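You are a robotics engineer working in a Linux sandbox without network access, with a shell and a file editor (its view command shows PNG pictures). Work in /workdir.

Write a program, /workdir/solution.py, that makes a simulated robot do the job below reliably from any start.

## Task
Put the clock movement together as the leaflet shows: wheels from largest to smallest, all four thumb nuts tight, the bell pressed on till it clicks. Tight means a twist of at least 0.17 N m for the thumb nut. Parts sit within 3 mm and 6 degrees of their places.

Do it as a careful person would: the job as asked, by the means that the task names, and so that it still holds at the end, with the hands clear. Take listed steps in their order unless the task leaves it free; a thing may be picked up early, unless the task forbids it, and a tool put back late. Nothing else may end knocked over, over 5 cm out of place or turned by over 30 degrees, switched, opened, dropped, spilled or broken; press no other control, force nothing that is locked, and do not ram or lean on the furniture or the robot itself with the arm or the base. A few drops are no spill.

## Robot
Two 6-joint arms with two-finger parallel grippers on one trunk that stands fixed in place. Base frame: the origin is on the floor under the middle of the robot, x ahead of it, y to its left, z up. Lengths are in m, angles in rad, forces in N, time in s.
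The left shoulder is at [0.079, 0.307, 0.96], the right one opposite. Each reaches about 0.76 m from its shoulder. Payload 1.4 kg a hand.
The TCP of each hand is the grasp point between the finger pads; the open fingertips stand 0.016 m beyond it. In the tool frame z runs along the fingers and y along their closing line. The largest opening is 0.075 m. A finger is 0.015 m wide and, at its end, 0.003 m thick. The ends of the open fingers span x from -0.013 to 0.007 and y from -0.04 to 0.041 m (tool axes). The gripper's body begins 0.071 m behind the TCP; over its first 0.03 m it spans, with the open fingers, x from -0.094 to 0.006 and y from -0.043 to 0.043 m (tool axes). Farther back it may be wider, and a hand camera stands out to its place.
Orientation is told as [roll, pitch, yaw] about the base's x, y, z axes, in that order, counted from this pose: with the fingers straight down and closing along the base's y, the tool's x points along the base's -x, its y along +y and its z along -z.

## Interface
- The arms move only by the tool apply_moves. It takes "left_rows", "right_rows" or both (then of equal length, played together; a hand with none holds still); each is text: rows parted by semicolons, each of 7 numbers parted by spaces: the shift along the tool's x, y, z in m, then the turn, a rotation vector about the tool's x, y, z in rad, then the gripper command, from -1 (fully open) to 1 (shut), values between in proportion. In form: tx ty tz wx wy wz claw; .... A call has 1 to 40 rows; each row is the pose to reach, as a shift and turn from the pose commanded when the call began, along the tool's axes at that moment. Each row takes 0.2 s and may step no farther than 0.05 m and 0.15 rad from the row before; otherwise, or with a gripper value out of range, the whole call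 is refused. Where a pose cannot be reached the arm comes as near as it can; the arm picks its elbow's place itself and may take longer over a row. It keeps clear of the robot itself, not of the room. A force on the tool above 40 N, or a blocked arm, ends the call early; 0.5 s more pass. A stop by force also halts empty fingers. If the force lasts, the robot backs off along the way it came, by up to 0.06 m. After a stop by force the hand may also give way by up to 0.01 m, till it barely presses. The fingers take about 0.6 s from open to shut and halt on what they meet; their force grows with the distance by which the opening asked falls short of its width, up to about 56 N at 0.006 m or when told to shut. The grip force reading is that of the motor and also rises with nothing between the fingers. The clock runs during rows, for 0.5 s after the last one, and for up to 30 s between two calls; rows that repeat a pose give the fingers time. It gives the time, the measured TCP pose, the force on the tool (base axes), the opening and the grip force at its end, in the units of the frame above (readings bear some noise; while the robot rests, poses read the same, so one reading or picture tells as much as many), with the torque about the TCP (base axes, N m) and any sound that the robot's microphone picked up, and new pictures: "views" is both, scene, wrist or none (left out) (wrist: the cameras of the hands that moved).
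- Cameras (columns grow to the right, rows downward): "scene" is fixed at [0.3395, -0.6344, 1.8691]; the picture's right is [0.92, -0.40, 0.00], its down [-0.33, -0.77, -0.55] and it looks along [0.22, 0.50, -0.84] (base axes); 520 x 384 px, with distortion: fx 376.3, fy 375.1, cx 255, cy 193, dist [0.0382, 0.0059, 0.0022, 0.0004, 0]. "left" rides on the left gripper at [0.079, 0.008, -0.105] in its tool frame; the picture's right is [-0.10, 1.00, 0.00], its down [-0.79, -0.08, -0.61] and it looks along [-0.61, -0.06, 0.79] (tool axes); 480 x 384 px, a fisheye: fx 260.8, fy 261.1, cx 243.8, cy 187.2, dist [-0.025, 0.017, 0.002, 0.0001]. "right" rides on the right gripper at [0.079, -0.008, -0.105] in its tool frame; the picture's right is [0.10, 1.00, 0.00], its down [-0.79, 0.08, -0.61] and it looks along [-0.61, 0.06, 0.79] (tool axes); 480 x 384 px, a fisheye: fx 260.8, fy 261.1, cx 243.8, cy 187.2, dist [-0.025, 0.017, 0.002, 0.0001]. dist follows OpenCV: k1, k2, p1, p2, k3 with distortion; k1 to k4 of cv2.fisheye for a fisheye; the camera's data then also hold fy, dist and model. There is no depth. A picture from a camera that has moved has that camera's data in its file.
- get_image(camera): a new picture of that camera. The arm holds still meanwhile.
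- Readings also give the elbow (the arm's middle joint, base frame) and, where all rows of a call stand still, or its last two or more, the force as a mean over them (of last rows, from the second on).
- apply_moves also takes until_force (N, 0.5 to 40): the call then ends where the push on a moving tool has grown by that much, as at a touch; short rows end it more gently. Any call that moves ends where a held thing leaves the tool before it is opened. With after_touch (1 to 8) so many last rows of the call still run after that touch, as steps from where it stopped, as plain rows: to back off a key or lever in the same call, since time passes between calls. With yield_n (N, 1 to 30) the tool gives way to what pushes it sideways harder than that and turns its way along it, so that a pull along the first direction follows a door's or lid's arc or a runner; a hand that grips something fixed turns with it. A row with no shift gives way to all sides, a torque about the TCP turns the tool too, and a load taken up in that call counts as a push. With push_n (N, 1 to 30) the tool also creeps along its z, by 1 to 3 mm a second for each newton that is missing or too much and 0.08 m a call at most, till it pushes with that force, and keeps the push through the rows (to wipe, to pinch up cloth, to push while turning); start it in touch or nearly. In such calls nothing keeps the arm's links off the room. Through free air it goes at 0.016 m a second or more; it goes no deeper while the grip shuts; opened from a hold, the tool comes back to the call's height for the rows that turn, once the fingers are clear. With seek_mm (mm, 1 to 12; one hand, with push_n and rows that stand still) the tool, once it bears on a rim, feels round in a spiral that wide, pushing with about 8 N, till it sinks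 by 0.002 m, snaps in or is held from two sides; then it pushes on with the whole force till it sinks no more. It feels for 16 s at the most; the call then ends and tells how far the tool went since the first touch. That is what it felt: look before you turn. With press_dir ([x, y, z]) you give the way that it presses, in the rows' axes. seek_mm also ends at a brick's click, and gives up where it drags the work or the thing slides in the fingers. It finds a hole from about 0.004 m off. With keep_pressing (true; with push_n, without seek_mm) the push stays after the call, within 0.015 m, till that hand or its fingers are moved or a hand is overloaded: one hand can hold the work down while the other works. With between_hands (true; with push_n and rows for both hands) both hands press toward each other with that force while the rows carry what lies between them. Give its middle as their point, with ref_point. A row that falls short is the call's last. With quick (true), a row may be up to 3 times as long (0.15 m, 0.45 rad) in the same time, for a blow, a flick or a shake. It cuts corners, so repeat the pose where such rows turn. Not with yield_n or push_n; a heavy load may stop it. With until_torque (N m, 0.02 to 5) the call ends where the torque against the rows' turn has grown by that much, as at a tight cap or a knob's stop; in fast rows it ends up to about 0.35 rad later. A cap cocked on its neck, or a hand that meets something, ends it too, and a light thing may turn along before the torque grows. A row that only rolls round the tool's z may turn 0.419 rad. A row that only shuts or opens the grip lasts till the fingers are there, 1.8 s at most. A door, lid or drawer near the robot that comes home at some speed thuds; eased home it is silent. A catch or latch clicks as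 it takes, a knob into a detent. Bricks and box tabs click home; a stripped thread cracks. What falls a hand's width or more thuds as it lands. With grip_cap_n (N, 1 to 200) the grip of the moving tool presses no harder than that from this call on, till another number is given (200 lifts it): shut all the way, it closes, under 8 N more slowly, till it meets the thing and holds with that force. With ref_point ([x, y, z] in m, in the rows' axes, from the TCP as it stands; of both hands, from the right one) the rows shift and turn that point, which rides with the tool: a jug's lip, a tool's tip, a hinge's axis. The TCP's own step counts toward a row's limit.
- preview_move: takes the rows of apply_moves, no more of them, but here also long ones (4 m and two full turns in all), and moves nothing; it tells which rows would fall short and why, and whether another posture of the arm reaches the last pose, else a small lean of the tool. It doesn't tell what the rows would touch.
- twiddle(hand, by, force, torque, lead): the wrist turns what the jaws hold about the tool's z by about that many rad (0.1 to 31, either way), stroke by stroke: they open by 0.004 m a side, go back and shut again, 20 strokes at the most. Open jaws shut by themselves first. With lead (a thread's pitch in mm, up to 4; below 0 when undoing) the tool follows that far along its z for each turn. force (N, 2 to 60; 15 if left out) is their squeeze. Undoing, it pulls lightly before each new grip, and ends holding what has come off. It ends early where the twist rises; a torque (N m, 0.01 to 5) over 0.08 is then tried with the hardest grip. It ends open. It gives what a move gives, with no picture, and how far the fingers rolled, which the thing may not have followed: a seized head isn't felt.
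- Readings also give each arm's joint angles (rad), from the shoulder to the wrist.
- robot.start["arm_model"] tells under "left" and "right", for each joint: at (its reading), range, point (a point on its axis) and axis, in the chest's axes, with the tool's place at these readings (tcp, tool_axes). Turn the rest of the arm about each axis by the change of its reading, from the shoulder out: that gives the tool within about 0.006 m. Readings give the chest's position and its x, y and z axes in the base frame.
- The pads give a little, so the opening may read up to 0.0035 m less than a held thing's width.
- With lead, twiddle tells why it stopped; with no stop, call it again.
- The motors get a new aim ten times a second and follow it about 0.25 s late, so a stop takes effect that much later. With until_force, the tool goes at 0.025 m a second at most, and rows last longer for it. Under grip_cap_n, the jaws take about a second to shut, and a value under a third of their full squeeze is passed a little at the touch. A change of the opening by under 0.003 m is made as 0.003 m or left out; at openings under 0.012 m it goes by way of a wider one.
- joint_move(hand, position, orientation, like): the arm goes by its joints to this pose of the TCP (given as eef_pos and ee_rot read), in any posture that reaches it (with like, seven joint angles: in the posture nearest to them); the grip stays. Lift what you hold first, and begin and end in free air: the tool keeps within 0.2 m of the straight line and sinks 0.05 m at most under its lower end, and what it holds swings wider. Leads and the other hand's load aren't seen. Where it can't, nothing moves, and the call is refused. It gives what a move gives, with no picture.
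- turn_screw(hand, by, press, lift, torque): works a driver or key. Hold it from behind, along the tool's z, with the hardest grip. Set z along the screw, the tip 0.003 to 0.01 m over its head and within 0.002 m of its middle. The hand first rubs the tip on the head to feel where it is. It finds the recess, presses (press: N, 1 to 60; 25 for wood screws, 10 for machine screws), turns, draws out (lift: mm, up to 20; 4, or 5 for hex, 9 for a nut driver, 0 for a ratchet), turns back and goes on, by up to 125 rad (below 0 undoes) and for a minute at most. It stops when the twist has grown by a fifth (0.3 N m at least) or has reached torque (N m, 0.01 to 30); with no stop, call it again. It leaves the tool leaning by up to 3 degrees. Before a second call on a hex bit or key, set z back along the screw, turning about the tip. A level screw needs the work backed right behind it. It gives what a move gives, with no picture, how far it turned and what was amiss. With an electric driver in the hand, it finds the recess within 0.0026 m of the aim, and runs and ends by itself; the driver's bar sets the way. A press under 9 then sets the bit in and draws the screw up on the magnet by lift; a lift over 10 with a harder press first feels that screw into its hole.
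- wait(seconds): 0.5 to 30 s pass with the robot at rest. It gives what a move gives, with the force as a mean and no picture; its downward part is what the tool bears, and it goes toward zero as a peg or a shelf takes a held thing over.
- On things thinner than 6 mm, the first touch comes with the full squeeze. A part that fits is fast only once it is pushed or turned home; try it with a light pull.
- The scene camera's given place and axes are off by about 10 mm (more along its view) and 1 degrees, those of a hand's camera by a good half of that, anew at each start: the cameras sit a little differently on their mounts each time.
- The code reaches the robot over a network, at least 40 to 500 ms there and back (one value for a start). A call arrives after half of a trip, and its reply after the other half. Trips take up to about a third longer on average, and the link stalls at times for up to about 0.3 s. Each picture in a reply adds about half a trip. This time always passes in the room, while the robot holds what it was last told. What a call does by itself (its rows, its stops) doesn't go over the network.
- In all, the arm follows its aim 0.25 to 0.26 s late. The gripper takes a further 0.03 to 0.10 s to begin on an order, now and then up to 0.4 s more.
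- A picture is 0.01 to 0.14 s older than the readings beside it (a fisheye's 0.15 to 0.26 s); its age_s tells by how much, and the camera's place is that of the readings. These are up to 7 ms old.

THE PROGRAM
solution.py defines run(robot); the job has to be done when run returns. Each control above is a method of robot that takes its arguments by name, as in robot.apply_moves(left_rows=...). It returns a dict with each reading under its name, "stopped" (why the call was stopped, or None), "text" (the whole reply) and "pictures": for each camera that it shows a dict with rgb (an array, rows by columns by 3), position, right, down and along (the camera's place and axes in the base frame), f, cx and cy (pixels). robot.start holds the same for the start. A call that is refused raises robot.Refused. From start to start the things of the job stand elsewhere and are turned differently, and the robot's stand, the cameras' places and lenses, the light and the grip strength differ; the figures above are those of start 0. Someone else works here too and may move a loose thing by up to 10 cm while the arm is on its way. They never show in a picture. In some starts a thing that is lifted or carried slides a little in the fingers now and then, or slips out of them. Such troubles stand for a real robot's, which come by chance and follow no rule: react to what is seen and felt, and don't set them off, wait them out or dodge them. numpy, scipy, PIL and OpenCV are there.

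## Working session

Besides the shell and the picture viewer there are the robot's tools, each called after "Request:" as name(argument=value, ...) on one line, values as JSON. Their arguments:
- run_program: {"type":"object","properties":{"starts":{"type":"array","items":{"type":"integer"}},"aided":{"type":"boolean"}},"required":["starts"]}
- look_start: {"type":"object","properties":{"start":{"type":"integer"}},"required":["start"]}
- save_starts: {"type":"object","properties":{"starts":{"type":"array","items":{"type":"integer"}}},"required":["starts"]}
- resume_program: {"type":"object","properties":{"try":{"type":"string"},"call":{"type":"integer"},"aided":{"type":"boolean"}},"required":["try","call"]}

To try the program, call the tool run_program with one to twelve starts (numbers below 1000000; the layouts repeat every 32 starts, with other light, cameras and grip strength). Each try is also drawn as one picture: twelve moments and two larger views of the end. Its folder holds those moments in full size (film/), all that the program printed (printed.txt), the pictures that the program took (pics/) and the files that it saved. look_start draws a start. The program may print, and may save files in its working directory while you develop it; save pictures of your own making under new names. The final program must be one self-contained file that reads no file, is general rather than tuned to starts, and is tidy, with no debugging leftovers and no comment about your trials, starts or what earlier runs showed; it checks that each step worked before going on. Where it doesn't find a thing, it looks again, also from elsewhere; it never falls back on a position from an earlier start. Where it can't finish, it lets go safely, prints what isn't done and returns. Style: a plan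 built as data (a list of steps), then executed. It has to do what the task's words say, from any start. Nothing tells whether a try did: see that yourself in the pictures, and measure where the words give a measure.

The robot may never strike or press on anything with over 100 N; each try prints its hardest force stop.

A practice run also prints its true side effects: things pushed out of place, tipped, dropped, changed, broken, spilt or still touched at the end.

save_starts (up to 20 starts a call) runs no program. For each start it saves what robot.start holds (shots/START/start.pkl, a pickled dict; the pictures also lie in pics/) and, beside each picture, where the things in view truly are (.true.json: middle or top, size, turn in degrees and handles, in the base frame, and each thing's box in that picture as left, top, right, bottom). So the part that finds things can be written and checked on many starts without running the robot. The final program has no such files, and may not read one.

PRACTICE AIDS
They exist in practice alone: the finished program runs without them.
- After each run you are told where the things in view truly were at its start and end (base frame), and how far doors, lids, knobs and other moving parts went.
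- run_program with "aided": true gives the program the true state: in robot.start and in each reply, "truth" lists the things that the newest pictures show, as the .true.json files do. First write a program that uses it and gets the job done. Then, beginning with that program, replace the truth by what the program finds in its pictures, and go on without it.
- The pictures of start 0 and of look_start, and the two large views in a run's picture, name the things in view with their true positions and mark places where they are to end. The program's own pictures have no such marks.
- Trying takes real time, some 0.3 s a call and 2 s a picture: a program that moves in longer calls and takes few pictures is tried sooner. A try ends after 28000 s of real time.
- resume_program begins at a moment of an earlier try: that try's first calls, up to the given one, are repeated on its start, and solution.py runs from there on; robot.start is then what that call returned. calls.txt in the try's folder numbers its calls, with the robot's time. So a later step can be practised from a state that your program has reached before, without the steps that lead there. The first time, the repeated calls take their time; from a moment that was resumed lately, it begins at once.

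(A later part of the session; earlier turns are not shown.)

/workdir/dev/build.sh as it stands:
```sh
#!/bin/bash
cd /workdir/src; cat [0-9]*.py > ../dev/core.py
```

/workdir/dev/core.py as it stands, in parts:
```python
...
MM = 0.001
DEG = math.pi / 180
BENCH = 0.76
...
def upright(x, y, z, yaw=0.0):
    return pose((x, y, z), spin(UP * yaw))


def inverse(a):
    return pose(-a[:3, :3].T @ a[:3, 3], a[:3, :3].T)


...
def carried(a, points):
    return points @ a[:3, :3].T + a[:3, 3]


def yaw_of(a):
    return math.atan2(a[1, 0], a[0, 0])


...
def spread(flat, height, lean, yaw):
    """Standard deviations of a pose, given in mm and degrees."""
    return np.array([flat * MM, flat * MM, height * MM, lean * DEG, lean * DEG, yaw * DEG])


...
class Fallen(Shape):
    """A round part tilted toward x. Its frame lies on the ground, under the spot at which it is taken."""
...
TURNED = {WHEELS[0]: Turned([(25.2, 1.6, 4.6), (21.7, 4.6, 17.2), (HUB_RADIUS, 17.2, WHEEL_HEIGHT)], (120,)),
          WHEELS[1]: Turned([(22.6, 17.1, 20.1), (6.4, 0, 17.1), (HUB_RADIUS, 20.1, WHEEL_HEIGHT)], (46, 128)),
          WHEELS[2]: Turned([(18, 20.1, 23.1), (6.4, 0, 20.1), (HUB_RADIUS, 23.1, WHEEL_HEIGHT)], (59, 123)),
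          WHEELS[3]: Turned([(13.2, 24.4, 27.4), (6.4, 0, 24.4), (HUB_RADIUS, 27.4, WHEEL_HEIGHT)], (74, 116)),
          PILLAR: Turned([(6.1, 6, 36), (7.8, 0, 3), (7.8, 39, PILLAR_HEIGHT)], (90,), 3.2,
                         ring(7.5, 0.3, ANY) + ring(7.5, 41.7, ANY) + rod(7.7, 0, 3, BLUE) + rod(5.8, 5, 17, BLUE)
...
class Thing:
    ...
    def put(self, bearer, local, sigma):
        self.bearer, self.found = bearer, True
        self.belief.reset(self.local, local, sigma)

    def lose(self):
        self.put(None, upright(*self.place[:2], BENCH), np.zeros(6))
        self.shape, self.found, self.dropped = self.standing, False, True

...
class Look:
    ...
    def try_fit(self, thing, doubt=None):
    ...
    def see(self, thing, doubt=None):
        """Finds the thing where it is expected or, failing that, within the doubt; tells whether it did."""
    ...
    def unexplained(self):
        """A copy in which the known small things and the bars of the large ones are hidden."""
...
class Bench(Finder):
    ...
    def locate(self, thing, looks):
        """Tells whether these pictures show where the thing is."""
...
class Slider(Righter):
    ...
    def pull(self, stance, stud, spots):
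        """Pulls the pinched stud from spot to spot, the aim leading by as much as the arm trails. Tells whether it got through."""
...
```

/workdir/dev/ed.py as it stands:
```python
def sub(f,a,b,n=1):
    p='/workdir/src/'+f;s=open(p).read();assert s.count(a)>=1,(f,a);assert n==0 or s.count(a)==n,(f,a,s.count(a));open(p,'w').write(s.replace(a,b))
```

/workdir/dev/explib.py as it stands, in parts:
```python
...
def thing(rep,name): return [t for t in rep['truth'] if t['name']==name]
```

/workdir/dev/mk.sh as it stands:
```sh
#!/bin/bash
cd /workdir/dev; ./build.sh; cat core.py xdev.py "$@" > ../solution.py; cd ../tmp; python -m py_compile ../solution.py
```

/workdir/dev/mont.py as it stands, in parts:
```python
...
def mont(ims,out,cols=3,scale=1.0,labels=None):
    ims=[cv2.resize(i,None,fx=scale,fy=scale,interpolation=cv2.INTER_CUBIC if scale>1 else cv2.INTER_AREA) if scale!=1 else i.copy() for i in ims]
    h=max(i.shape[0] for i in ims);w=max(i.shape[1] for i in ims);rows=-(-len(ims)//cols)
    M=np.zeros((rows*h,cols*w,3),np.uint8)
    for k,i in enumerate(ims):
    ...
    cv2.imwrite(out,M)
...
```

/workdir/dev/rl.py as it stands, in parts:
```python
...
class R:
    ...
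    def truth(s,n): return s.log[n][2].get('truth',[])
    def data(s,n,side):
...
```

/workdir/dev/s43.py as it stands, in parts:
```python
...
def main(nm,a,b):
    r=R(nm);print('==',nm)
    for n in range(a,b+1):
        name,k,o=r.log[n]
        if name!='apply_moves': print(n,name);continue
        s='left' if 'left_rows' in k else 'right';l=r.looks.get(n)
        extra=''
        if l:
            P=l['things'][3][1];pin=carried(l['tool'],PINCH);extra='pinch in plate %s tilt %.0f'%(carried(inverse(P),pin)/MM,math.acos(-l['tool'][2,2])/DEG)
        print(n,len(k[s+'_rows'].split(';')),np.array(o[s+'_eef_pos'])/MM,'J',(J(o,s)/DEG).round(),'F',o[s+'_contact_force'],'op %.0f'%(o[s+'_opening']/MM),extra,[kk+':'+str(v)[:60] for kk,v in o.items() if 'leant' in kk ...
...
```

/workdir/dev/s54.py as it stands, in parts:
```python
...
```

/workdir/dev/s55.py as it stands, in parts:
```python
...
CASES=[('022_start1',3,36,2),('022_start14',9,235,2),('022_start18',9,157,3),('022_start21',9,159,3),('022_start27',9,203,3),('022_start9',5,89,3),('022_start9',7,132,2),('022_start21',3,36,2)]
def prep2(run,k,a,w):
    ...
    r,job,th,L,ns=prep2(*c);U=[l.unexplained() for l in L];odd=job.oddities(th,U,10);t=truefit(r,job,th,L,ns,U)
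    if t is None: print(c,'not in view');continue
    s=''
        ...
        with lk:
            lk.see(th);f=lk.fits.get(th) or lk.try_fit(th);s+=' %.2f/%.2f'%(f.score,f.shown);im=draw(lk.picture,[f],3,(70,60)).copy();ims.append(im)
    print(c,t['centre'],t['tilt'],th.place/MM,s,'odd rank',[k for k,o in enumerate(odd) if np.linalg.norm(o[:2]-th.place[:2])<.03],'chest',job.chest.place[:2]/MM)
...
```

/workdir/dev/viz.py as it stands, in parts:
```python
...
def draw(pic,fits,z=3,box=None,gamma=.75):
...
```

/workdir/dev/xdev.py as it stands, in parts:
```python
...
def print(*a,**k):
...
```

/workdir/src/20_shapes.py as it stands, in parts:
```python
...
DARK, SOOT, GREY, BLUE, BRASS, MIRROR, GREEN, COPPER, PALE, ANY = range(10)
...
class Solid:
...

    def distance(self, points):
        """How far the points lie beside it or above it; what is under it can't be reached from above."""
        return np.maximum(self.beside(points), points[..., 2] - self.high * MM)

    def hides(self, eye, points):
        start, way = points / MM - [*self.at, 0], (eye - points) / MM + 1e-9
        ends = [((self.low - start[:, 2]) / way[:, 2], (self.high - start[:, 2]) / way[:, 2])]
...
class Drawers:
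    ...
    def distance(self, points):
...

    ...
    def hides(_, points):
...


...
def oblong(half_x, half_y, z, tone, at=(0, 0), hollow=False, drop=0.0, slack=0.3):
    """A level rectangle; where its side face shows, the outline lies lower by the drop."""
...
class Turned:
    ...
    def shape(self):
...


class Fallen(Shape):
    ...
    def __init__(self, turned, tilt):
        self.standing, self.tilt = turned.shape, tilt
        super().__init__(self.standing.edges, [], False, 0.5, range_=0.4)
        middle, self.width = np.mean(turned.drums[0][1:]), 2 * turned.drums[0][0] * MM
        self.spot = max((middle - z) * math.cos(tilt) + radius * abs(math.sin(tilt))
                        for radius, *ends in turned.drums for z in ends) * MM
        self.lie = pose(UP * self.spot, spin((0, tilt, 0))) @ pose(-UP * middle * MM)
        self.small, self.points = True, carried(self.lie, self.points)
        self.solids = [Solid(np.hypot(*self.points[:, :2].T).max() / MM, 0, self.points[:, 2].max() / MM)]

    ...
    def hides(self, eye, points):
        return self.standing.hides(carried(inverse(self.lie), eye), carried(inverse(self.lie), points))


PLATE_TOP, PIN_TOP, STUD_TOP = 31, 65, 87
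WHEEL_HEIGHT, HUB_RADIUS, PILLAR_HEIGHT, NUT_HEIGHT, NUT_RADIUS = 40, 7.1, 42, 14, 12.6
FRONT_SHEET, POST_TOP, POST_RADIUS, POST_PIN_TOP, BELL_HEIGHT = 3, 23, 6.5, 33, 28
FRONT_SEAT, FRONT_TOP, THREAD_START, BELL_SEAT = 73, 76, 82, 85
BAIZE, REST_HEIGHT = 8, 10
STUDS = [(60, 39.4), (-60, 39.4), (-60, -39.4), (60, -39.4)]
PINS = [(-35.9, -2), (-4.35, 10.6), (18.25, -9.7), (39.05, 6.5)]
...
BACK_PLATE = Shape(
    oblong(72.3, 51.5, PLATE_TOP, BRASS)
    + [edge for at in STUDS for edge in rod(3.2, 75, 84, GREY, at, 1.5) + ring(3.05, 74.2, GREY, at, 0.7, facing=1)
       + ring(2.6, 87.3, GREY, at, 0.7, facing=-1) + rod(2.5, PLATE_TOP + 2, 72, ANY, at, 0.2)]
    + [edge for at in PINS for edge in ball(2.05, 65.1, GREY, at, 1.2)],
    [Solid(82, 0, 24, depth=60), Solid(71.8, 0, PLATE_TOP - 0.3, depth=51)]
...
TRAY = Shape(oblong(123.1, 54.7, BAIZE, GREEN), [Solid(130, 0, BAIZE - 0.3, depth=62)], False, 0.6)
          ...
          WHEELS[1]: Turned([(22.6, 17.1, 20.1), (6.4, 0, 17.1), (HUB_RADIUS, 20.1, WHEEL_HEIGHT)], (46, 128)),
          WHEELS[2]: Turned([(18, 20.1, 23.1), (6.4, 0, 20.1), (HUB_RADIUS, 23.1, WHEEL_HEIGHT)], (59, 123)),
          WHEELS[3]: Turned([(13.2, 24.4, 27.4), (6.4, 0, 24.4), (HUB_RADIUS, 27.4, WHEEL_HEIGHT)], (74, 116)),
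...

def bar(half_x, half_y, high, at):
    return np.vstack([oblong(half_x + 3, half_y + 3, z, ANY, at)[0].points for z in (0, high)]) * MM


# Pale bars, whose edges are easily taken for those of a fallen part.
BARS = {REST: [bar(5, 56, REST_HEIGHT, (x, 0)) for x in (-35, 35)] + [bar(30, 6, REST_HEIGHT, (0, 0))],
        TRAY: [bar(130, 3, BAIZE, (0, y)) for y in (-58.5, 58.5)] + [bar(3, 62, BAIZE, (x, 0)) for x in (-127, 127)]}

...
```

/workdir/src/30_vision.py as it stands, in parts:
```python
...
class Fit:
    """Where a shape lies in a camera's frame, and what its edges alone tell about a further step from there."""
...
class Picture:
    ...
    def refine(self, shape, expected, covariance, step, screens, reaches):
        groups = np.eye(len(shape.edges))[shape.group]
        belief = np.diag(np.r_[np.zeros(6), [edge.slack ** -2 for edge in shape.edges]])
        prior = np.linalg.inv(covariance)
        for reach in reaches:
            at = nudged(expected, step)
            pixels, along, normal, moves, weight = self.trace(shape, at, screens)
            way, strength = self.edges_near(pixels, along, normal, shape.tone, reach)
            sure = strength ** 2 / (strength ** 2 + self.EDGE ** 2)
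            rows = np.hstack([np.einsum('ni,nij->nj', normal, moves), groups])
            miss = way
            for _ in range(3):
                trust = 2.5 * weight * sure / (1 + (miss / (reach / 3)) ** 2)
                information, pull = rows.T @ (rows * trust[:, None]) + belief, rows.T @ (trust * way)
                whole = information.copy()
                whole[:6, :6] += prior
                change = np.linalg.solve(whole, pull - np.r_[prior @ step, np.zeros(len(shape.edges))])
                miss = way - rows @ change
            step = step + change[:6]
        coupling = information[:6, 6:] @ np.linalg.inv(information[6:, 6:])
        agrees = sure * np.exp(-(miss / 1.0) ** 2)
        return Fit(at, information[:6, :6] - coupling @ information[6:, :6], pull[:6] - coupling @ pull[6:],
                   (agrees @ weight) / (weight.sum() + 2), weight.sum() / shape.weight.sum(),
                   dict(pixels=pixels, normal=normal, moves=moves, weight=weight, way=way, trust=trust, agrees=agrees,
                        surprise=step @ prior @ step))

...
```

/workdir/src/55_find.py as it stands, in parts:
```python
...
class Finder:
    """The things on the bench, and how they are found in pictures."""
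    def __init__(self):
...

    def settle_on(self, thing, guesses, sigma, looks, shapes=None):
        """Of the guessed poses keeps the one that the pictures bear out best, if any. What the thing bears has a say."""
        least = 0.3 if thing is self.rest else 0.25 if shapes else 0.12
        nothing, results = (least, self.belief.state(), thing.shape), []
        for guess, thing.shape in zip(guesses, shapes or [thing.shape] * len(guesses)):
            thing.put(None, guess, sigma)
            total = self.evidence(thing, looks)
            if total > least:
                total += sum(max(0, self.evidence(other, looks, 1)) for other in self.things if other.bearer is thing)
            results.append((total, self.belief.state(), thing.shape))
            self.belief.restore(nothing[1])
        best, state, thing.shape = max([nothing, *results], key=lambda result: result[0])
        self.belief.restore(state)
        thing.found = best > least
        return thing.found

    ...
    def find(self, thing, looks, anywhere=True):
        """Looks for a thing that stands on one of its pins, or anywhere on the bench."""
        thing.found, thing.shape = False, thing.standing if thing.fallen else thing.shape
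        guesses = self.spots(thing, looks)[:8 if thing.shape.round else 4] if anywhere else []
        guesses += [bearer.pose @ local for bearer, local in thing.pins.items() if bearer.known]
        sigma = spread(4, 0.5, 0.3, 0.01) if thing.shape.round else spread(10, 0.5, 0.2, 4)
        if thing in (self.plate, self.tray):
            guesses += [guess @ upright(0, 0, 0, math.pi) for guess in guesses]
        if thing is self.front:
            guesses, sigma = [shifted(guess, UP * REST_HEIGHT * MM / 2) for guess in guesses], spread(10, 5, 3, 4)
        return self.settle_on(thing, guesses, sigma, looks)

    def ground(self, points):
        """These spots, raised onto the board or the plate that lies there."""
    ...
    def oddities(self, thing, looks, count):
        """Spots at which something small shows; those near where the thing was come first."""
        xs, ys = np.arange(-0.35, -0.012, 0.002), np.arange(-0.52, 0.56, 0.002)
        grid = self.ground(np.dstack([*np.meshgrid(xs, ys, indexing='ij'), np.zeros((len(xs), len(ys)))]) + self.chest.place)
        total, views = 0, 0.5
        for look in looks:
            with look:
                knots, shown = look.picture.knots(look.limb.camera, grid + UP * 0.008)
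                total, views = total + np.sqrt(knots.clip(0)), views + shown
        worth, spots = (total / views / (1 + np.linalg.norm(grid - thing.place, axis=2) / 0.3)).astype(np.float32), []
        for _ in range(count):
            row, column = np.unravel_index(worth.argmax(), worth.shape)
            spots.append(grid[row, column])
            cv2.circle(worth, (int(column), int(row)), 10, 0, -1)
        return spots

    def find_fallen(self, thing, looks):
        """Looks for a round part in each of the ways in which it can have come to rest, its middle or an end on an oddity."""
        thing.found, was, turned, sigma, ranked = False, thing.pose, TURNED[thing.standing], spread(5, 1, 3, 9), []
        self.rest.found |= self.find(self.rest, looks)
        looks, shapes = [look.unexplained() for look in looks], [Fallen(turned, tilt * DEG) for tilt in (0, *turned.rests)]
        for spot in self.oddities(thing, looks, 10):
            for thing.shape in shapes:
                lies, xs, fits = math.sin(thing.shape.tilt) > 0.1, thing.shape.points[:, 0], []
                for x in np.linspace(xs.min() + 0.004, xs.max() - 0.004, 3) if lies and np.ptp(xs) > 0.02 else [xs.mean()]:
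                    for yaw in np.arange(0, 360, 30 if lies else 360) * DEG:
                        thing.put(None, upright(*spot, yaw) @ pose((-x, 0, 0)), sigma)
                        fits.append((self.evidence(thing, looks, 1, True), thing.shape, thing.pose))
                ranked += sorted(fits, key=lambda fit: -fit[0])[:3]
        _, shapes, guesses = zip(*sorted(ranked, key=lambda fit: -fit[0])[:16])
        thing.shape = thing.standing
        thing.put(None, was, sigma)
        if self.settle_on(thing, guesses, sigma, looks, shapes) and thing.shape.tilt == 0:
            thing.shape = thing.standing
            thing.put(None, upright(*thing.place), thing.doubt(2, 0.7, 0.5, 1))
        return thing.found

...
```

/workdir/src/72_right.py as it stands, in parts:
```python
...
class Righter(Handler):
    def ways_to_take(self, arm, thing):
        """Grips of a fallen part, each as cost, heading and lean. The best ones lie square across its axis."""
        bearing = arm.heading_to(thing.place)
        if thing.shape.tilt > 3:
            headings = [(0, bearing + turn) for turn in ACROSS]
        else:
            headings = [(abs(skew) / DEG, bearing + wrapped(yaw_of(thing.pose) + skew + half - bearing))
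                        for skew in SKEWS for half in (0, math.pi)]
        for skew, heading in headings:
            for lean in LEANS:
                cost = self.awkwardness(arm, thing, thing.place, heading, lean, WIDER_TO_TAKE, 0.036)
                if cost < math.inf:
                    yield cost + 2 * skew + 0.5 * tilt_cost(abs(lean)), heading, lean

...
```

```bash
cd /workdir/dev; ./build.sh; python s43.py 022_start1 38 64 | cut -c1-200; sed -n 1,200p ../runs/022_start1/log.txt | grep -v stock | cut -c1-190 | head -70
```

```text
== 022_start1
38 14 [297.5 144.6 930.6] J [-36.   7. 108.  60.   1.  23.] F [-1.8, 2.0, -0.4] op 75  []
39 15 [335.6 226.3 928.6] J [-11.  24.  90.  78.   3. -17.] F [-1.6, -1.0, -1.1] op 56 pinch in plate [-198.6  -41.4  157.8] tilt 14 []
40 15 [334.7 227.1 819.8] J [-10.  34. 103.  56.   4. -18.] F [0.2, -0.1, 0.7] op 56 pinch in plate [-199.6  -43.7   49.3] tilt 15 []
41 11 [335.  226.8 796. ] J [-10.  37. 104.  52.   4. -17.] F [0.9, -0.4, -0.2] op 56 pinch in plate [-199.   -43.9   25.7] tilt 15 []
42 10 [335.3 226.9 790.3] J [-10.  38. 104.  51.   4. -18.] F [-2.9, -0.6, 2.8] op 56 pinch in plate [-199.2  -43.7   20.6] tilt 15 []
43 7 [335.4 227.  790. ] J [-10.  38. 104.  52.   4. -18.] F [0.0, 0.1, 5.0] op 56  []
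44 7 [332.2 225.9 790.3] J [-10.  38. 104.  53.   4. -19.] F [-2.1, -0.1, 8.3] op 56  []
45 7 [331.4 226.  790.2] J [-10.  39. 103.  53.   4. -19.] F [0.1, 0.1, 10.4] op 56  []
46 7 [326.8 227.5 789.9] J [-10.  39. 103.  54.   4. -19.] F [-1.1, -0.7, 12.1] op 56  []
47 7 [325.7 227.1 790.6] J [-10.  40. 103.  55.   4. -18.] F [-1.3, 0.1, 12.8] op 56  []
48 7 [322.6 226.  791.2] J [-10.  40. 103.  55.   5. -18.] F [1.2, 0.3, 11.7] op 56  []
49 1 [322.5 226.1 791.2] J [-10.  40. 103.  55.   4. -18.] F [0.6, -0.3, 12.4] op 56 pinch in plate [-197.6  -56.5   22.7] tilt 20 []
50 11 [331.6 226.9 789.3] J [-10.  38. 104.  52.   4. -18.] F [0.1, 0.0, 3.8] op 56 pinch in plate [-198.9  -48.7   20.1] tilt 16 []
51 10 [332.2 226.9 788.8] J [-10.  38. 104.  52.   4. -18.] F [-1.3, -0.4, 4.4] op 56 pinch in plate [-199.   -48.1   19.4] tilt 16 []
52 10 [332.6 226.9 788.5] J [-10.  38. 104.  52.   4. -18.] F [-1.6, -0.1, 5.0] op 56 pinch in plate [-199.   -48.1   19.5] tilt 16 []
53 2 [331.  226.8 790. ] J [-10.  38. 104.  52.   4. -18.] F [0.3, -0.1, 1.8] op 56  []
54 3 [331.  226.8 789.9] J [-10.  38. 104.  52.   4. -18.] F [-0.3, -0.1, 0.8] op 56  []
55 14 [329.5 227.5 921.2] J [-10.  26.  91.  78.   4. -18.] F [-0.9, -0.2, -0.7] op 56  []
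56 joint_move
57 6 [336.6 227.2 926.8] J [-10.  21.  94.  74.   3. -18.] F [2.6, -0.4, -0.2] op 56 pinch in plate [-200.4  -40.2  155.1] tilt 11 []
58 15 [333.8 226.8 819. ] J [-11.  29. 108.  51.   2. -19.] F [-1.4, -0.8, -0.2] op 56 pinch in plate [-199.6  -43.9   47.9] tilt 10 []
59 11 [334.3 225.8 795.9] J [-11.  33. 109.  47.   3. -19.] F [-0.9, 0.1, 0.5] op 56 pinch in plate [-198.6  -43.7   25. ] tilt 10 []
60 10 [335.4 226.  785.3] J [-11.  34. 110.  44.   3. -19.] F [-0.8, 0.4, -0.2] op 56 pinch in plate [-198.3  -42.7   14.5] tilt 10 []
61 5 [334.1 227.3 785.6] J [-11.  34. 110.  45.   2. -19.] F [-0.9, 1.0, 0.5] op 36 pinch in plate [-199.   -44.1   15. ] tilt 10 []
62 5 [331.7 227.7 815.9] J [-11.  30. 108.  51.   2. -19.] F [0.5, 0.3, -2.7] op 36  []
63 2 [329.9 228.5 824. ] J [-11.  29. 108.  53.   2. -19.] F [1.8, -0.5, -1.3] op 36 pinch in plate [-200.3  -47.8   51.7] tilt 11 []
64 22 [330.  227.4 925.7] J [-11.  20.  95.  73.   4. -14.] F [2.1, -0.5, -0.1] op 0  ['stopped:stopped in row 4 (left hand): the held thing left the tool; ']
VARIANT 0
STEP 0 0 t0 real0 find the parts
STEP 2 20 t55 real212 upset middle wheel
  PICK 20 middle wheel left t8 take-8 give-8 c1.2 [456.1 246.3 767.4]
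    look 22 l bpl:70 fpp:74 prr:38- bb:90 bb:86 pp:89 play [ 0.4 -0.1  0.4] 
    look 23 l bpl:76 fpp:58 prr:55 bb:70- play [-1.4 -0.4  0.5] 
    look 24 l bpl:70 fpp:69 prr:60 bb:92- mw:85 sww:71 bb:74 pp:79 play [-0.2  0.5  0.7] 
    look 25 l bpl:68 bb:82 mw:77 lww:84 sb:85 sww:66 pp:80 pp:71 play [ 0.6 -0.4  0.3] 
    look 26 l bb:87 mw:70 lww:65 sb:84 sww:66 pp:76 bb:77 pp:75 play [0.5 0.1 0.5] 
    look 27 l bb:83 mw:60 sww:58 sb:81 pp:74 bb:77 pp:67 lww:66 play [0.4 0.3 0.1] 
    look 28 l bb:90 mw:56 sww:65 sb:77 pp:76 pp:70 bb:77 lww:64 pp:82 play [0.3 0.2 0.2] 
   centre 28 [-0.   0.1 -1.4]
    look 29 l bb:90 sww:67 sb:81 pp:76 mw:72 pp:74 bb:74 pp:84 lww:70 play [0.2 0.1 0.1] true [-230.   85.    8.] tilt 0 yaw -83.0 est [-229.1   83.8    7.8]
    look 31 l bb:89 lww:67 sb:84 sww:66 pp:79 mw:62 bb:78 pp:78 pp:75 play [-0.8  0.6  1.8] true [-230.   78.   38.] tilt 2 yaw -79.0 est [-230.2   78.5   37.8]
  picked 31 open 12.2 pinch [-1.6  0.4  9.1] true [-230.   78.   38.] tilt 2 yaw -79.0 est [-230.2   78.5   37.8]
  DROPPED 35
STEP 3 35 t127 real288 right middle wheel
  LOOKFOR 35 middle wheel
  fallen? 38 3 True est [325.8 221.  758.8] tilt 59 yaw 6
  FOUND 38 est [325.8 221.  758.8] tilt 59 yaw 6 true [333. 227. 775.] tilt 61
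  ROLL 38 est [325.8 221.  758.8] tilt 59 yaw 6 true [333. 227. 775.] tilt 61
  PICK 38 middle wheel left t-15 take6 give-92 c17.3 [325.8 221.  758.8]
    look 39 l bpl:73 bb:94 mw:55 lww:83 sww:72 pp:79 pp:77 pp:82 pp:75 play [-1.7 -0.7  0.4] 
    look 40 l bpl:71 bb:92 mw:62 pp:77 pp:64 pp:77 lww:65 play [-0.9 -0.2  0.4] 
    look 41 l bb:92 mw:65 pp:80 pp:69 play [-0.3 -0.3  0.3] 
    look 42 l bb:92 mw:65 pp:80 play [ 0.  -0.1 -0.1] 
    look 49 l bb:91 mw:63 pp:75 play [-0.2 -0.4 -0.6] 
    look 50 l bb:92 mw:65 pp:80 play [1.1 0.1 0. ] 
    look 51 l bb:92 mw:65 pp:81 play [0.9 0.2 0.1] 
    look 52 l bb:92 mw:64 pp:80 play [ 1.1  0.2 -0.2] 
PRINT 52 Trouble with "right middle wheel": the fingers did not get round the middle wheel
  ROLL 56 est [326.3 221.5 757.2] tilt 59 yaw 6 true [333. 227. 775.] tilt 61
  PICK 56 middle wheel left t-10 take6 give-92 c20.4 [326.3 221.5 757.2]
    look 57 l bpl:77 bb:93 mw:57 lww:79 sww:72 pp:80 pp:80 pp:71 pp:80 play [-1.3  0.5  0.7] 
    look 58 l bb:93 bpl:74 mw:68 pp:78 pp:69 lww:64 pp:85 play [-0.6  0.2  0.4] 
    look 59 l bb:93 mw:69 pp:79 pp:77 bb:84 lww:65 play [-0.3  0.2  0.3] 
    look 60 l bb:92 mw:72 pp:79 pp:76 play [ 0.1 -0.1  0.3] 
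   centre 60 [ 0.3 -0.6  1.1]
    look 61 l bb:93 pp:81 mw:71 pp:79 play [ 0.1 -0.7  0.1] true [-200.  -46.  -15.] tilt 61 yaw 154.0 est [-199.   -44.6   -2.7]
    look 63 l bpl:74 bb:91 pp:81 pp:84 lww:69 mw:67 pp:74 play [-0.7 -0.7  1.4] true [-201.  -50.   23.] tilt 62 yaw 154.0 est [-200.5  -48.6   33.5]
  picked 63 open 35.9 pinch [-2.8 -0.  13. ] true [-201.  -50.   23.] tilt 62 yaw 154.0 est [-200.5  -48.6   33.5]
  SETDOWN 63 [327.6 162.1 760. ]
  !! 64 apply_moves stopped in row 4 (left hand): the held thing left the tool; the commanded pose is now the measured one thud
PRINT 64 Trouble with "right middle wheel": the left arm was stopped (stopped in row 4 (left hand): the held thing left the tool; the commanded pose is now the measured one)
  LOOKFOR 68 middle wheel
  fallen? 71 3 True est [319.5 195.6 758.1] tilt 59 yaw 34
  FOUND 71 est [319.5 195.6 758.1] tilt 59 yaw 34 true [325. 202. 775.] tilt 61
  ROLL 71 est [319.5 195.6 758.1] tilt 59 yaw 34 true [325. 202. 775.] tilt 61
  PICK 71 middle wheel left t-15 take34 give-92 c18.1 [319.5 195.6 758.1]
    look 72 l bpl:73 prr:70 fpp:67 bb:89 mw:58 sb:79 pp:82 pp:78 play [-0.8 -0.6 -0.1] 
    look 73 l bpl:77 mw:53 pp:63 pp:70 play [-0.3 -0.3  0.3] 
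    look 74 l mw:55 play [ 0.1 -0.7 -0.1] 
    look 75 l mw:58 play [ 1.  -0.8 -0.3] 
    look 76 l mw:64 play [ 0.8 -0.5 -0.5] 
    look 77 l mw:62 play [ 0.4 -0.6 -0.6] 
    look 78 l mw:64 play [ 1.1 -0.8 -0.6] 
    look 79 l mw:62 play [ 0.9 -0.4 -0.4] 
PRINT 79 Trouble with "right middle wheel": the fingers did not get round the middle wheel
STEP 10 79 t300 real741 take the hands clear
PRINT 84 Not done: right middle wheel; upset pillar; right pillar; upset bell; right bell; upset small wheel; right small wheel
END 84 t309 real752
```

```bash
cd /workdir/dev; cat > s56.py <<'E'
from s33 import *
r=R('022_start1')
for t in r.truth(39)+r.truth(49): print(t['name'],t.get('centre'),t.get('foot_top_z'),t.get('tilt'))
ims=[cv2.resize(r.data(n,'left')['rgb'].copy(),None,fx=1.3,fy=1.3)[...,::-1] for n in (40,49,60)]
cv2.imwrite('../tmp/m.png',np.hstack(ims))
print([k for k in r.log[45][2] if 'lean' in k], r.log[45][2].get('left_ft_torque'),r.log[48][2].get('left_ft_torque'),r.log[41][2].get('left_ft_torque'))
E
python s56.py
```

```text
clock back plate [0.375, 0.027, 0.803] [0.76, 0.847] 0
spring barrel [0.456, 0.327, 0.788] [0.768, 0.808] 0
large wheel [0.448, 0.404, 0.788] [0.768, 0.808] 0
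middle wheel [0.333, 0.227, 0.775] [0.745, 0.805] 61
small wheel [0.471, 0.192, 0.788] [0.768, 0.808] 0
blued pillar [0.382, 0.376, 0.789] [0.768, 0.81] 0
blued pillar [0.388, 0.321, 0.789] [0.768, 0.81] 0
blued pillar [0.395, 0.265, 0.789] [0.768, 0.81] 0
blued pillar [0.401, 0.209, 0.789] [0.768, 0.81] 0
clock front plate [0.376, -0.16, 0.786] [0.77, 0.803] 0
thumb nut [0.478, -0.172, 0.767] [0.76, 0.774] 0
thumb nut [0.468, -0.416, 0.767] [0.76, 0.774] 0
thumb nut [0.339, -0.278, 0.767] [0.76, 0.774] 0
thumb nut [0.476, -0.304, 0.767] [0.76, 0.774] 0
copper bell [0.525, -0.074, 0.774] [0.76, 0.788] 0
green baize board [0.429, 0.296, 0.772] [0.76, 0.784] 0
clock back plate [0.375, 0.027, 0.803] [0.76, 0.847] 0
spring barrel [0.456, 0.327, 0.788] [0.768, 0.808] 0
large wheel [0.448, 0.404, 0.788] [0.768, 0.808] 0
middle wheel [0.333, 0.227, 0.775] [0.745, 0.805] 61
small wheel [0.471, 0.192, 0.788] [0.768, 0.808] 0
blued pillar [0.382, 0.376, 0.789] [0.768, 0.81] 0
blued pillar [0.388, 0.321, 0.789] [0.768, 0.81] 0
blued pillar [0.391, 0.265, 0.79] [0.768, 0.812] 12
blued pillar [0.399, 0.209, 0.789] [0.768, 0.811] 5
clock front plate [0.376, -0.16, 0.786] [0.77, 0.803] 0
thumb nut [0.478, -0.172, 0.767] [0.76, 0.774] 0
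thumb nut [0.468, -0.416, 0.767] [0.76, 0.774] 0
thumb nut [0.339, -0.278, 0.767] [0.76, 0.774] 0
thumb nut [0.476, -0.304, 0.767] [0.76, 0.774] 0
copper bell [0.525, -0.074, 0.774] [0.76, 0.788] 0
green baize board [0.429, 0.296, 0.772] [0.76, 0.784] 0
[] [0.08, -0.64, 0.0] [-0.01, -0.68, -0.06] [0.02, 0.01, 0.02]
```

View /workdir/tmp/m.png

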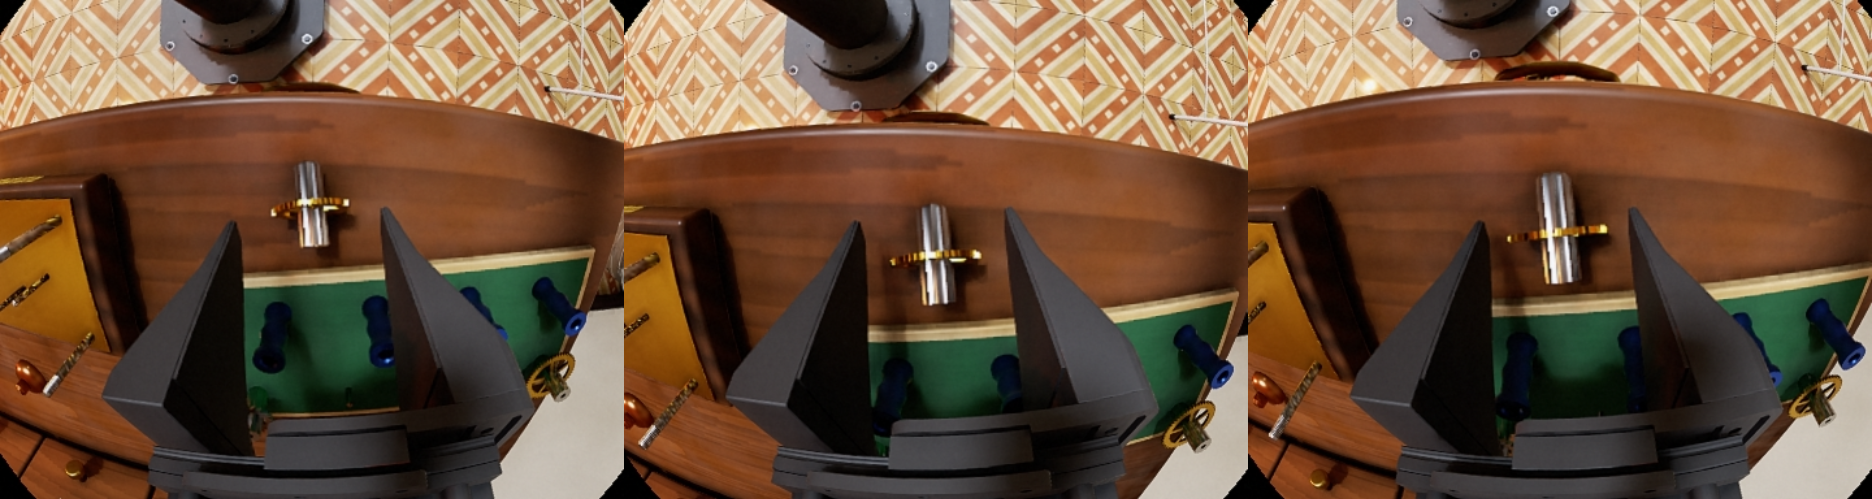

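```bash
cd /workdir/dev; cat ed.py; python - <<'E'
from ed import *
sub('55_find.py',"np.arange(-0.52, 0.56, 0.002)","np.arange(-0.52, 0.46, 0.002)")
sub('20_shapes.py',"super().__init__(self.standing.edges, [], False, 0.5, range_=0.4)","super().__init__(self.standing.edges, [], False, 0.5, 0.16, 0.4)")
sub('20_shapes.py',"""def bar(half_x, half_y, high, at):
    return np.vstack([oblong(half_x + 3, half_y + 3, z, ANY, at)[0].points for z in (0, high)]) * MM


# Pale bars, whose edges are easily taken for those of a fallen part.
""","""def bar(half_x, half_y, high, at, low=0):
    corners = np.array([[1, 1], [-1, 1], [-1, -1], [1, -1]]) * [half_x + 3, half_y + 3] + at
    rim = np.vstack([np.linspace(a, b, 8) for a, b in zip(corners, np.roll(corners, 1, 0))])
    return np.array([(*point, z) for point in rim for z in (low, high)]) * MM


# Bars and pins, whose edges are easily taken for those of a fallen part.
""")
sub('20_shapes.py',"""        TRAY: [bar(130""","""        BACK_PLATE: [bar(0, 0, high, at, PLATE_TOP) for high, group in ((STUD_TOP, STUDS), (PIN_TOP, PINS)) for at in group],
        TRAY: [bar(130""")
sub('72_right.py',"yield cost + 2 * skew + 0.5","yield 4 * cost + 2 * skew + 0.5")
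sub('20_shapes.py',"(59, 123)),","(61, 123)),")
E
./build.sh; cat > s57.py <<'E'
from s55 import *
import sys
for c in [CASES[int(a)] for a in sys.argv[1:]]:
    r,job,th,L,ns=prep2(*c);t0=time.time()
    T=[x for n in ns for x in r.truth(n) if x['name']==th.name]
    if not T: print(c,'not in view')
    else: th.put(None,upright(T[0]['centre'][0]+.02,T[0]['centre'][1]-.02,BENCH),spread(1,1,1,1))
    th.lose()
    ev=Finder.evidence;E=[]
    def e2(s,t,looks,most=3,trial=False):
        v=ev(s,t,looks,most,trial)
        if t is th and not trial: E.append((v,t.place/MM,getattr(t.shape,'tilt',None),yaw_of(t.pose)))
        return v
    Finder.evidence=e2;ok=job.locate(th,L);Finder.evidence=ev
    print(c,ok,th.name,th.place/MM,'tilt %.0f'%(getattr(th.shape,'tilt',0)/DEG),'TRUE',T and (T[0]['centre'],T[0]['tilt']),'t%.0f'%(time.time()-t0))
    seen=[]
    for v,p,t,y in sorted(E,key=lambda e:-e[0]):
        if len(seen)<3 and all(np.linalg.norm(p-q)>8 or t!=u for q,u in seen): seen.append((p,t));print('   %.2f'%v,p,None if t is None else round(t/DEG),round(y/DEG))
E
cat par.sh; ./par.sh s57.py 0 1 2 3 4 5 6 7
```

```text
def sub(f,a,b,n=1):
    p='/workdir/src/'+f;s=open(p).read();assert s.count(a)>=1,(f,a);assert n==0 or s.count(a)==n,(f,a,s.count(a));open(p,'w').write(s.replace(a,b))
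#!/bin/bash
# par.sh script args... : splits args over two processes
export OMP_NUM_THREADS=1 OPENBLAS_NUM_THREADS=1; s=$1; shift; a=();b=();i=0
for x in "$@"; do if ((i++%2)); then b+=($x); else a+=($x); fi; done
python $s "${a[@]}" > ../tmp/a.txt 2>&1 & python $s "${b[@]}" > ../tmp/b.txt 2>&1; wait; cat ../tmp/a.txt ../tmp/b.txt
('022_start1', 3, 36, 2) True middle wheel [327.3 221.1 758.7] tilt 61 TRUE ([0.333, 0.227, 0.775], 61) t64
   0.52 [327.3 221.1 758.7] 61 6
   0.33 [327.2 221.8 759.6] 123 -172
   0.18 [327.3 100.2 783.7] 61 -93
('022_start18', 9, 157, 3) True small wheel [445.9  24.1 780.6] tilt 116 TRUE ([0.48, 0.155, 0.772], 73) t50
   0.39 [445.9  24.1 780.6] 116 137
   0.28 [478.1 160.6 760.1] 74 -141
   0.20 [488.9 167.8 760. ] 116 21
('022_start27', 9, 203, 3) True small wheel [ 443.1 -393.1  760.1] tilt 116 TRUE ([0.452, -0.49, 0.772], 74) t47
   0.29 [ 443.1 -393.1  760.1] 116 -102
   0.22 [ 430.  -388.3  759.9] 116 -104
   0.19 [ 452.2 -492.8  759.9] 74 -141
('022_start9', 7, 132, 2) True middle wheel [490.3  83.9 781.9] tilt 123 TRUE ([0.481, 0.079, 0.777], 123) t68
   0.50 [490.3  83.9 781.9] 123 -159
   0.42 [474.1  76.6 760.3] 123 46
   0.37 [489.7  86.  782.2] 61 21
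('022_start14', 9, 235, 2) True middle wheel [484.2 269.5 759.5] tilt 61 TRUE ([0.481, 0.282, 0.775], 62) t44
   0.50 [484.2 269.5 759.5] 61 49
   0.47 [407.7 -15.2 783.2] 123 179
   0.41 [407.8 -15.2 783.2] 61 -1
('022_start21', 9, 159, 3) False small wheel [449. 387. 760.] tilt 0 TRUE ([0.429, 0.407, 0.772], 73) t46
   0.18 [386.  143.4 783.5] 116 179
   0.15 [448.6 420.2 760.3] 116 58
   0.13 [389.1 141.7 782.4] 74 -2
('022_start9', 5, 89, 3) True small wheel [437.4 112.7 759.3] tilt 74 TRUE ([0.446, 0.11, 0.772], 74) t59
   0.38 [437.4 112.7 759.3] 74 101
   0.25 [490.7  89.2 782.7] 116 -158
   0.04 [490.2  90.  782.7] 74 21
('022_start21', 3, 36, 2) True middle wheel [383.2 139.3 782.8] tilt 123 TRUE ([0.44, 0.344, 0.775], 62) t57
   0.45 [383.2 139.3 782.8] 123 180
   0.41 [442.9 345.7 760.2] 61 -123
   0.35 [443.5 344.9 760.4] 123 54
```

```bash
cd /workdir/dev; cat > s58.py <<'E'
from s55 import *
F={1:((445.9,24.1,780.6),116,137),2:((443.1,-393.1,760.1),116,-102),4:((407.7,-15.2,783.2),123,179),7:((383.2,139.3,782.8),123,180),3:((490.3,83.9,781.9),123,-159)}
ims=[]
for k,(p,t,y) in F.items():
    r,job,th,L,ns=prep2(*CASES[k]);U=[l.unexplained() for l in L]
    th.shape=Fallen(TURNED[th.standing],t*DEG);th.put(None,upright(*np.array(p)*MM,y*DEG),spread(2,1,1,2));s=''
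    for lk in U:
        with lk:
            lk.see(th);f=lk.fits.get(th) or lk.try_fit(th);s+=' %.2f/%.2f'%(f.score,f.shown);ims.append(draw(lk.picture,[f],3,(60,50)).copy())
    print(k,s)
mont(ims,'../tmp/m.png',5)
E
python s58.py
```

```text
1  0.35/0.30 0.35/0.59 0.31/0.58
2  0.22/0.42 0.00/0.00 0.00/0.00
4  0.00/0.00 0.00/0.00 0.00/0.00
7  0.68/0.42 0.65/0.45 0.46/0.43
3  0.20/0.08 0.20/0.07 0.19/0.09
```

View /workdir/tmp/m.png

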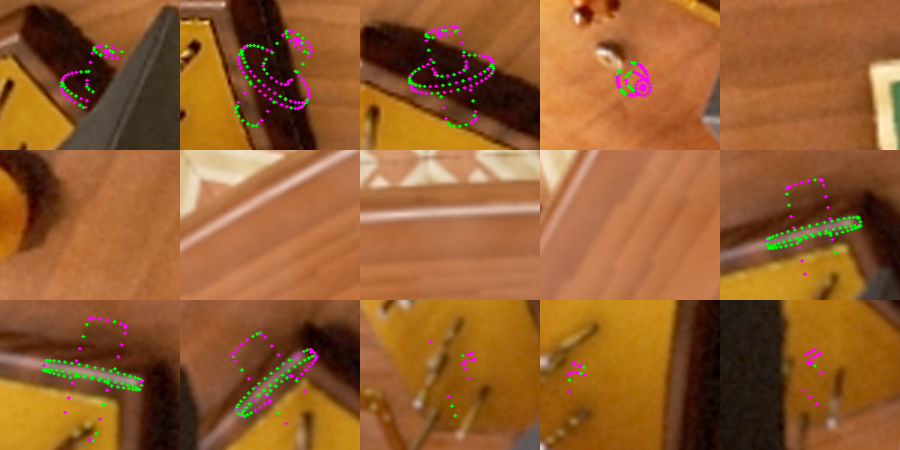

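```bash
cd /workdir/dev; python - <<'E'
from ed import *
sub('30_vision.py',"""        agrees = sure * np.exp(-(miss / 1.0) ** 2)
        return Fit(at, information[:6, :6] - coupling @ information[6:, :6], pull[:6] - coupling @ pull[6:],
                   (agrees @ weight) / (weight.sum() + 2), weight.sum() / shape.weight.sum(),
""","""        agrees = sure * np.exp(-(miss / 1.0) ** 2)
        return Fit(at, information[:6, :6] - coupling @ information[6:, :6], pull[:6] - coupling @ pull[6:],
                   shape.score(normal, agrees, weight), weight.sum() / shape.weight.sum(),
""")
sub('20_shapes.py',"""    def distance(self, points):
        return np.min([solid.distance(points) for solid in self.solids], 0)
""","""    def distance(self, points):
        return np.min([solid.distance(points) for solid in self.solids], 0)

    def score(self, normals, agrees, weight):
        return (agrees @ weight) / (weight.sum() + 2)
""")
sub('20_shapes.py',"""        return self.standing.hides(carried(inverse(self.lie), eye), carried(inverse(self.lie), points))
""","""        return self.standing.hides(carried(inverse(self.lie), eye), carried(inverse(self.lie), points))

    def score(self, normals, agrees, weight):
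        \"\"\"Counts the edges of the direction that agrees least, since any straight line fits a disc seen from its rim.\"\"\"
        found, wanted = ((normals.T * part) @ normals for part in (agrees * weight, weight))
        return np.linalg.eigvals(np.linalg.solve(wanted + np.eye(2), found)).real.min()
""")
sub('20_shapes.py',"False, 0.5, 0.16, 0.4)","False, 0.4, 0.16, 0.4)")
E
./build.sh; ./par.sh s57.py 0 1 2 3 4 5 6 7; (python s54.py 14 22 1 > ../tmp/c.txt 2>&1 &  python s51.py 125 125b 114 116 2>&1 | awk '/^020/{n=0} {if(n++<4||/true/)print}' | cut -c1-120; wait; cat ../tmp/c.txt)
```

```text
('022_start1', 3, 36, 2) True middle wheel [327.3 221.1 758.7] tilt 61 TRUE ([0.333, 0.227, 0.775], 61) t83
   0.78 [327.3 221.1 758.7] 61 6
   0.56 [328.7 221.9 759.7] 123 -172
   0.13 [338.5 231.6 759.6] 123 -32
('022_start18', 9, 157, 3) True small wheel [476.8 155.9 759.9] tilt 74 TRUE ([0.48, 0.155, 0.772], 73) t63
   0.41 [476.8 155.9 759.9] 74 -155
   0.33 [488.9 167.8 760. ] 116 21
   0.32 [472.3   0.5 781. ] 74 -41
('022_start27', 9, 203, 3) True small wheel [ 452.2 -492.8  759.9] tilt 74 TRUE ([0.452, -0.49, 0.772], 74) t52
   0.40 [ 452.2 -492.8  759.9] 74 -141
   0.25 [ 457.4 -486.5  760. ] 74 69
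   0.02 [ 414.3 -249.9  760. ] 116 163
('022_start9', 7, 132, 2) True middle wheel [474.1  77.  760.5] tilt 123 TRUE ([0.481, 0.079, 0.777], 123) t76
   0.58 [474.1  77.  760.5] 123 45
   0.33 [473.9  75.8 760.3] 61 -131
   0.17 [486.4  81.9 782.4] 123 25
('022_start14', 9, 235, 2) True middle wheel [484.2 269.5 759.5] tilt 61 TRUE ([0.481, 0.282, 0.775], 62) t58
   0.47 [484.2 269.5 759.5] 61 49
   0.15 [476.  260.4 759.9] 0 -1
   0.11 [483.  270.6 760. ] 123 156
('022_start21', 9, 159, 3) False small wheel [449. 387. 760.] tilt 0 TRUE ([0.429, 0.407, 0.772], 73) t63
   0.18 [448.3 419.1 760.1] 116 57
   0.15 [435.1 406.6 759.4] 74 -127
   0.14 [440.1 408.5 760.3] 116 -113
('022_start9', 5, 89, 3) True small wheel [436.9 113.  759.4] tilt 74 TRUE ([0.446, 0.11, 0.772], 74) t68
   0.65 [436.9 113.  759.4] 74 102
   0.15 [438.7 101.8 759.6] 116 -78
   0.05 [420.  -67.  760.1] 116 -85
('022_start21', 3, 36, 2) True middle wheel [444.2 345.3 760. ] tilt 61 TRUE ([0.44, 0.344, 0.775], 62) t65
   0.52 [444.2 345.3 760. ] 61 -123
   0.50 [444.8 345.8 760.1] 123 54
   0.14 [459.4 346.5 760.1] 123 36
020_start125 3 True thumb nut [460.7 -32.6 760.1] tilt 180.0 yaw 0.530339700272694 t9
   0.85 [460.7 -32.6 760.1] 180 1
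   0.56 [461.1 -34.5 760.1] 180 1
   0.37 [457.6 -36.6 759.7] 90 48
  true 488 [0.47, -0.038, 0.767] 180 -173.0
  true 489 [0.47, -0.038, 0.767] 180 -173.0
  true 490 [0.47, -0.038, 0.767] 180 -173.0
020_start125 3 True thumb nut [433.9  31.8 760.2] tilt 180.0 yaw 2.536290030508748 t10
   0.93 [433.9  31.8 760.2] 180 3
   0.65 [433.9  32.9 759.6] 0 1
   0.64 [433.1  34.1 760.1] 90 126
020_start114 3 True bell [ 440.7 -334.8  758. ] tilt 125.00000000000001 yaw -124.96381689527203 t46
   0.70 [ 440.7 -334.8  758. ] 125 -125
   0.69 [ 439.1 -333.3  758. ] 125 -122
   0.67 [ 439.6 -334.   758.1] 125 -123
  true 1072 [0.427, -0.34, 0.772] 125 25.0
  true 1073 [0.427, -0.34, 0.772] 125 25.0
  true 1074 [0.427, -0.34, 0.772] 125 25.0
020_start116 3 True pillar [467.5 193.2 768. ] tilt 0.0 yaw -99.49065974791708 t1
   0.96 [467.5 193.2 768. ] None -99
   0.00 [408.5 -35.  791.8] None -176
  true 264 [0.478, 0.261, 0.789] 0 -98.0
  true 264 [0.471, 0.206, 0.789] 0 -85.0
  true 265 [0.478, 0.261, 0.789] 0 -98.0
  true 265 [0.471, 0.206, 0.789] 0 -85.0
  true 266 [0.478, 0.261, 0.789] 0 -98.0
  true 266 [0.471, 0.206, 0.789] 0 -85.0
021_start14 3 True pillar [456.7 239.5 760.2] tilt 90.0 yaw 41.210588148986204 t26
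   0.85 [456.7 239.5 760.2] 90 41
   0.09 [432.3 -18.2 783.7] 0 0
   -0.23 [438.8   0.4 783.5] 90 -150
   -0.29 [530.  265.1 766.9] None -101
021_start22 3 True pillar [400.8 192.2 759.8] tilt 90.0 yaw -103.78271752873015 t31
   0.76 [400.8 192.2 759.8] 90 -104
   0.10 [454.3 147.5 760.3] 90 0
   0.08 [518.7 150.5 759.9] 90 -176
   0.00 [410.1 122.7 783.7] 90 -120
021_start1 4 True pillar [336.8 167.8 759.9] tilt 90.0 yaw -124.48535442263906 t31
   0.83 [336.8 167.8 759.9] 90 -124
   0.21 [335.5 -56.  783.4] 90 -4
   0.00 [318.  -66.4 783. ] 90 120
   0.00 [424.5  98.3 760. ] 90 0
```

```bash
cd /workdir/dev; python - <<'E'
from ed import *
sub('55_find.py',"""    def settle_on(self, thing, guesses, sigma, looks, shapes=None):""","""    def settle_on(self, thing, guesses, sigma, looks, least=0.12, shapes=None):""")
sub('55_find.py',"""        least = 0.3 if thing is self.rest else 0.25 if shapes else 0.12
""","")
sub('55_find.py',"""        return self.settle_on(thing, guesses, sigma, looks)

    def ground""","""        return self.settle_on(thing, guesses, sigma, looks, 0.3 if thing is self.rest else 0.12)

    def ground""")
sub('55_find.py',"""        if self.settle_on(thing, guesses, sigma, looks, shapes) and thing.shape.tilt == 0:""","""        if self.settle_on(thing, guesses, sigma, looks, 0.35 if len(looks) < 20 else 0.2, shapes) and thing.shape.tilt == 0:""")
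E
./build.sh; head -c 2500 mock2.py; ls
```

```text
from mock import *
def dry(k):
    W=world(k,Assembler);plan=make_plan(W);F=plan[1].details[0];out=[]
    useless=[]
    for price in 6,2,2,2,3,3,4,5,6:
        stud,spots=W.plan_slide(F,[math.inf if s in useless else price+.2*W.stud_stance(s).cost for s in range(4)])
        if not spots: break
        st=W.stud_stance(stud,spots[:8]);n=0
        for _ in range(12):
            ch,spots=W.plan_slide(F,[2.5*(o!=stud) for o in range(4)]);ok=bool(ch==stud)
            for p in spots[:3]*ok:
                ok=ok and W.can_pull(st.arm,pinching(p,st.take,st.tilt))
                if ok: W.plate.put(None,final(W,[(stud,complex(*p[:2]))]),spread(1,1,1,1));n+=1
            if not ok: break
        useless=[] if n else useless+[stud];out.append('%d:%d%s%.0f'%(stud,n,st.arm.side[0],st.tilt/DEG))
    out.append('x%.0f'%(W.plate.place[0]/MM))
    W.far_ones_first(*plan[2].details);S=lambda s:'%s%.0f'%(s.arm.side[0].upper(),s.tilt/DEG) if s.arm else 'NONE'
    for f in F:
        th=f.thing;goal=W.plate.pose@f.seat;direct=lambda:cheapest(W.stance(a,th,th.pose,goal,f.top,f.care) for a in W.arms);s=direct();t=''
        if s.cost>2*RELAY_COST:
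            c,there,stop=W.relay(th,goal,f.top,f.care)
            if c<s.cost: th.put(None,stop,spread(1,1,1,1));t=S(there)+'>';s=direct()
        t+=S(s)+('!' if s.cost>tilt_cost(s.tilt)+5 else '');th.put(W.plate,f.seat,spread(1,1,1,1))
        if th is W.front: W.plate.shape=MOVEMENT;W.things[:]=[x for x in W.things if x not in (W.front,*W.wheels,*W.pillars)];t='| '+t+' |'
        if th.shape is NUT:
            try: s=W.turning_stance(th);t+='(%s/%.0f)'%(S(s),(s.take-s.give)/DEG)
            except Trouble: t+='(NONE)'
            th.put(W.plate,shifted(f.seat,-UP*.006),spread(1,1,1,1))
        out.append(t)
    return ' '.join(out)
for k in map(int,sys.argv[1:]):
    t0=time.time();print(k,dry(k),'t%.0f'%(time.time()-t0),flush=True)
arm0.py
ba0.py
ba1.py
ba2.py
ba3.py
build.sh
cam.py
core.py
crop.py
data.py
e1.py
e2.py
e3.py
e4.py
e5.py
ed.py
explib.py
f1.py
fit0.py
kin.py
kin0.py
lay.py
mk.sh
mock.py
mock2.py
mont.py
par.sh
plot.py
rl.py
rp.py
s1.py
s10.py
s11.py
s12.py
s13.py
s14.py
s15.py
s16.py
s17.py
s18.py
s19.py
s2.py
s20.py
s21.py
s3.py
s30.py
s31.py
s32.py
s33.py
s4.py
s40.py
s41.py
s42.py
s43.py
s44.py
s45.py
s5.py
s50.py
s51.py
s52.py
s53.py
s54.py
s55.py
s56.py
s57.py
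s58.py
s6.py
s7.py
s8.py
s9.py
t1.py
t2.py
t3.py
t4.py
t5.py
t6.py
t7.py
t8.py
t9.py
u1.py
u2.py
u3.py
u4.py
u5.py
v1.py
viz.py
w1.py
w10.py
w11.py
w12.py
w13.py
w14.py
w2.py
w3.py
w4.py
w5.py
w6.py
w7.py
w8.py
w9.py
x1.py
x10.py
x2.py
x3.py
x4.py
x5.py
x6.py
x7.py
x8.py
x9.py
xdev.py
xlib.py
xlog.py
```

```bash
cd /workdir/dev; ./par.sh mock2.py 5 28 | cut -c1-250; ./mk.sh; cp -r ../src ../src_023
```

```text
5 2:8r17 1:7l17 2:3l17 x407 L17 L11 L29 L29 L20 L20 L8 L8 | R8 | R29>R11(R14/140) R8(R8/140) R8(L8/140) R8(L8/140) R8 t56
28 3:12l23 2:6l17 x466 L8 L14 L8 L14 L11 L26 L8 L11 | R17 | R32!(L11/140) R17(R23/120) R20(L8/140) R8(L8/140) R26 t40
```

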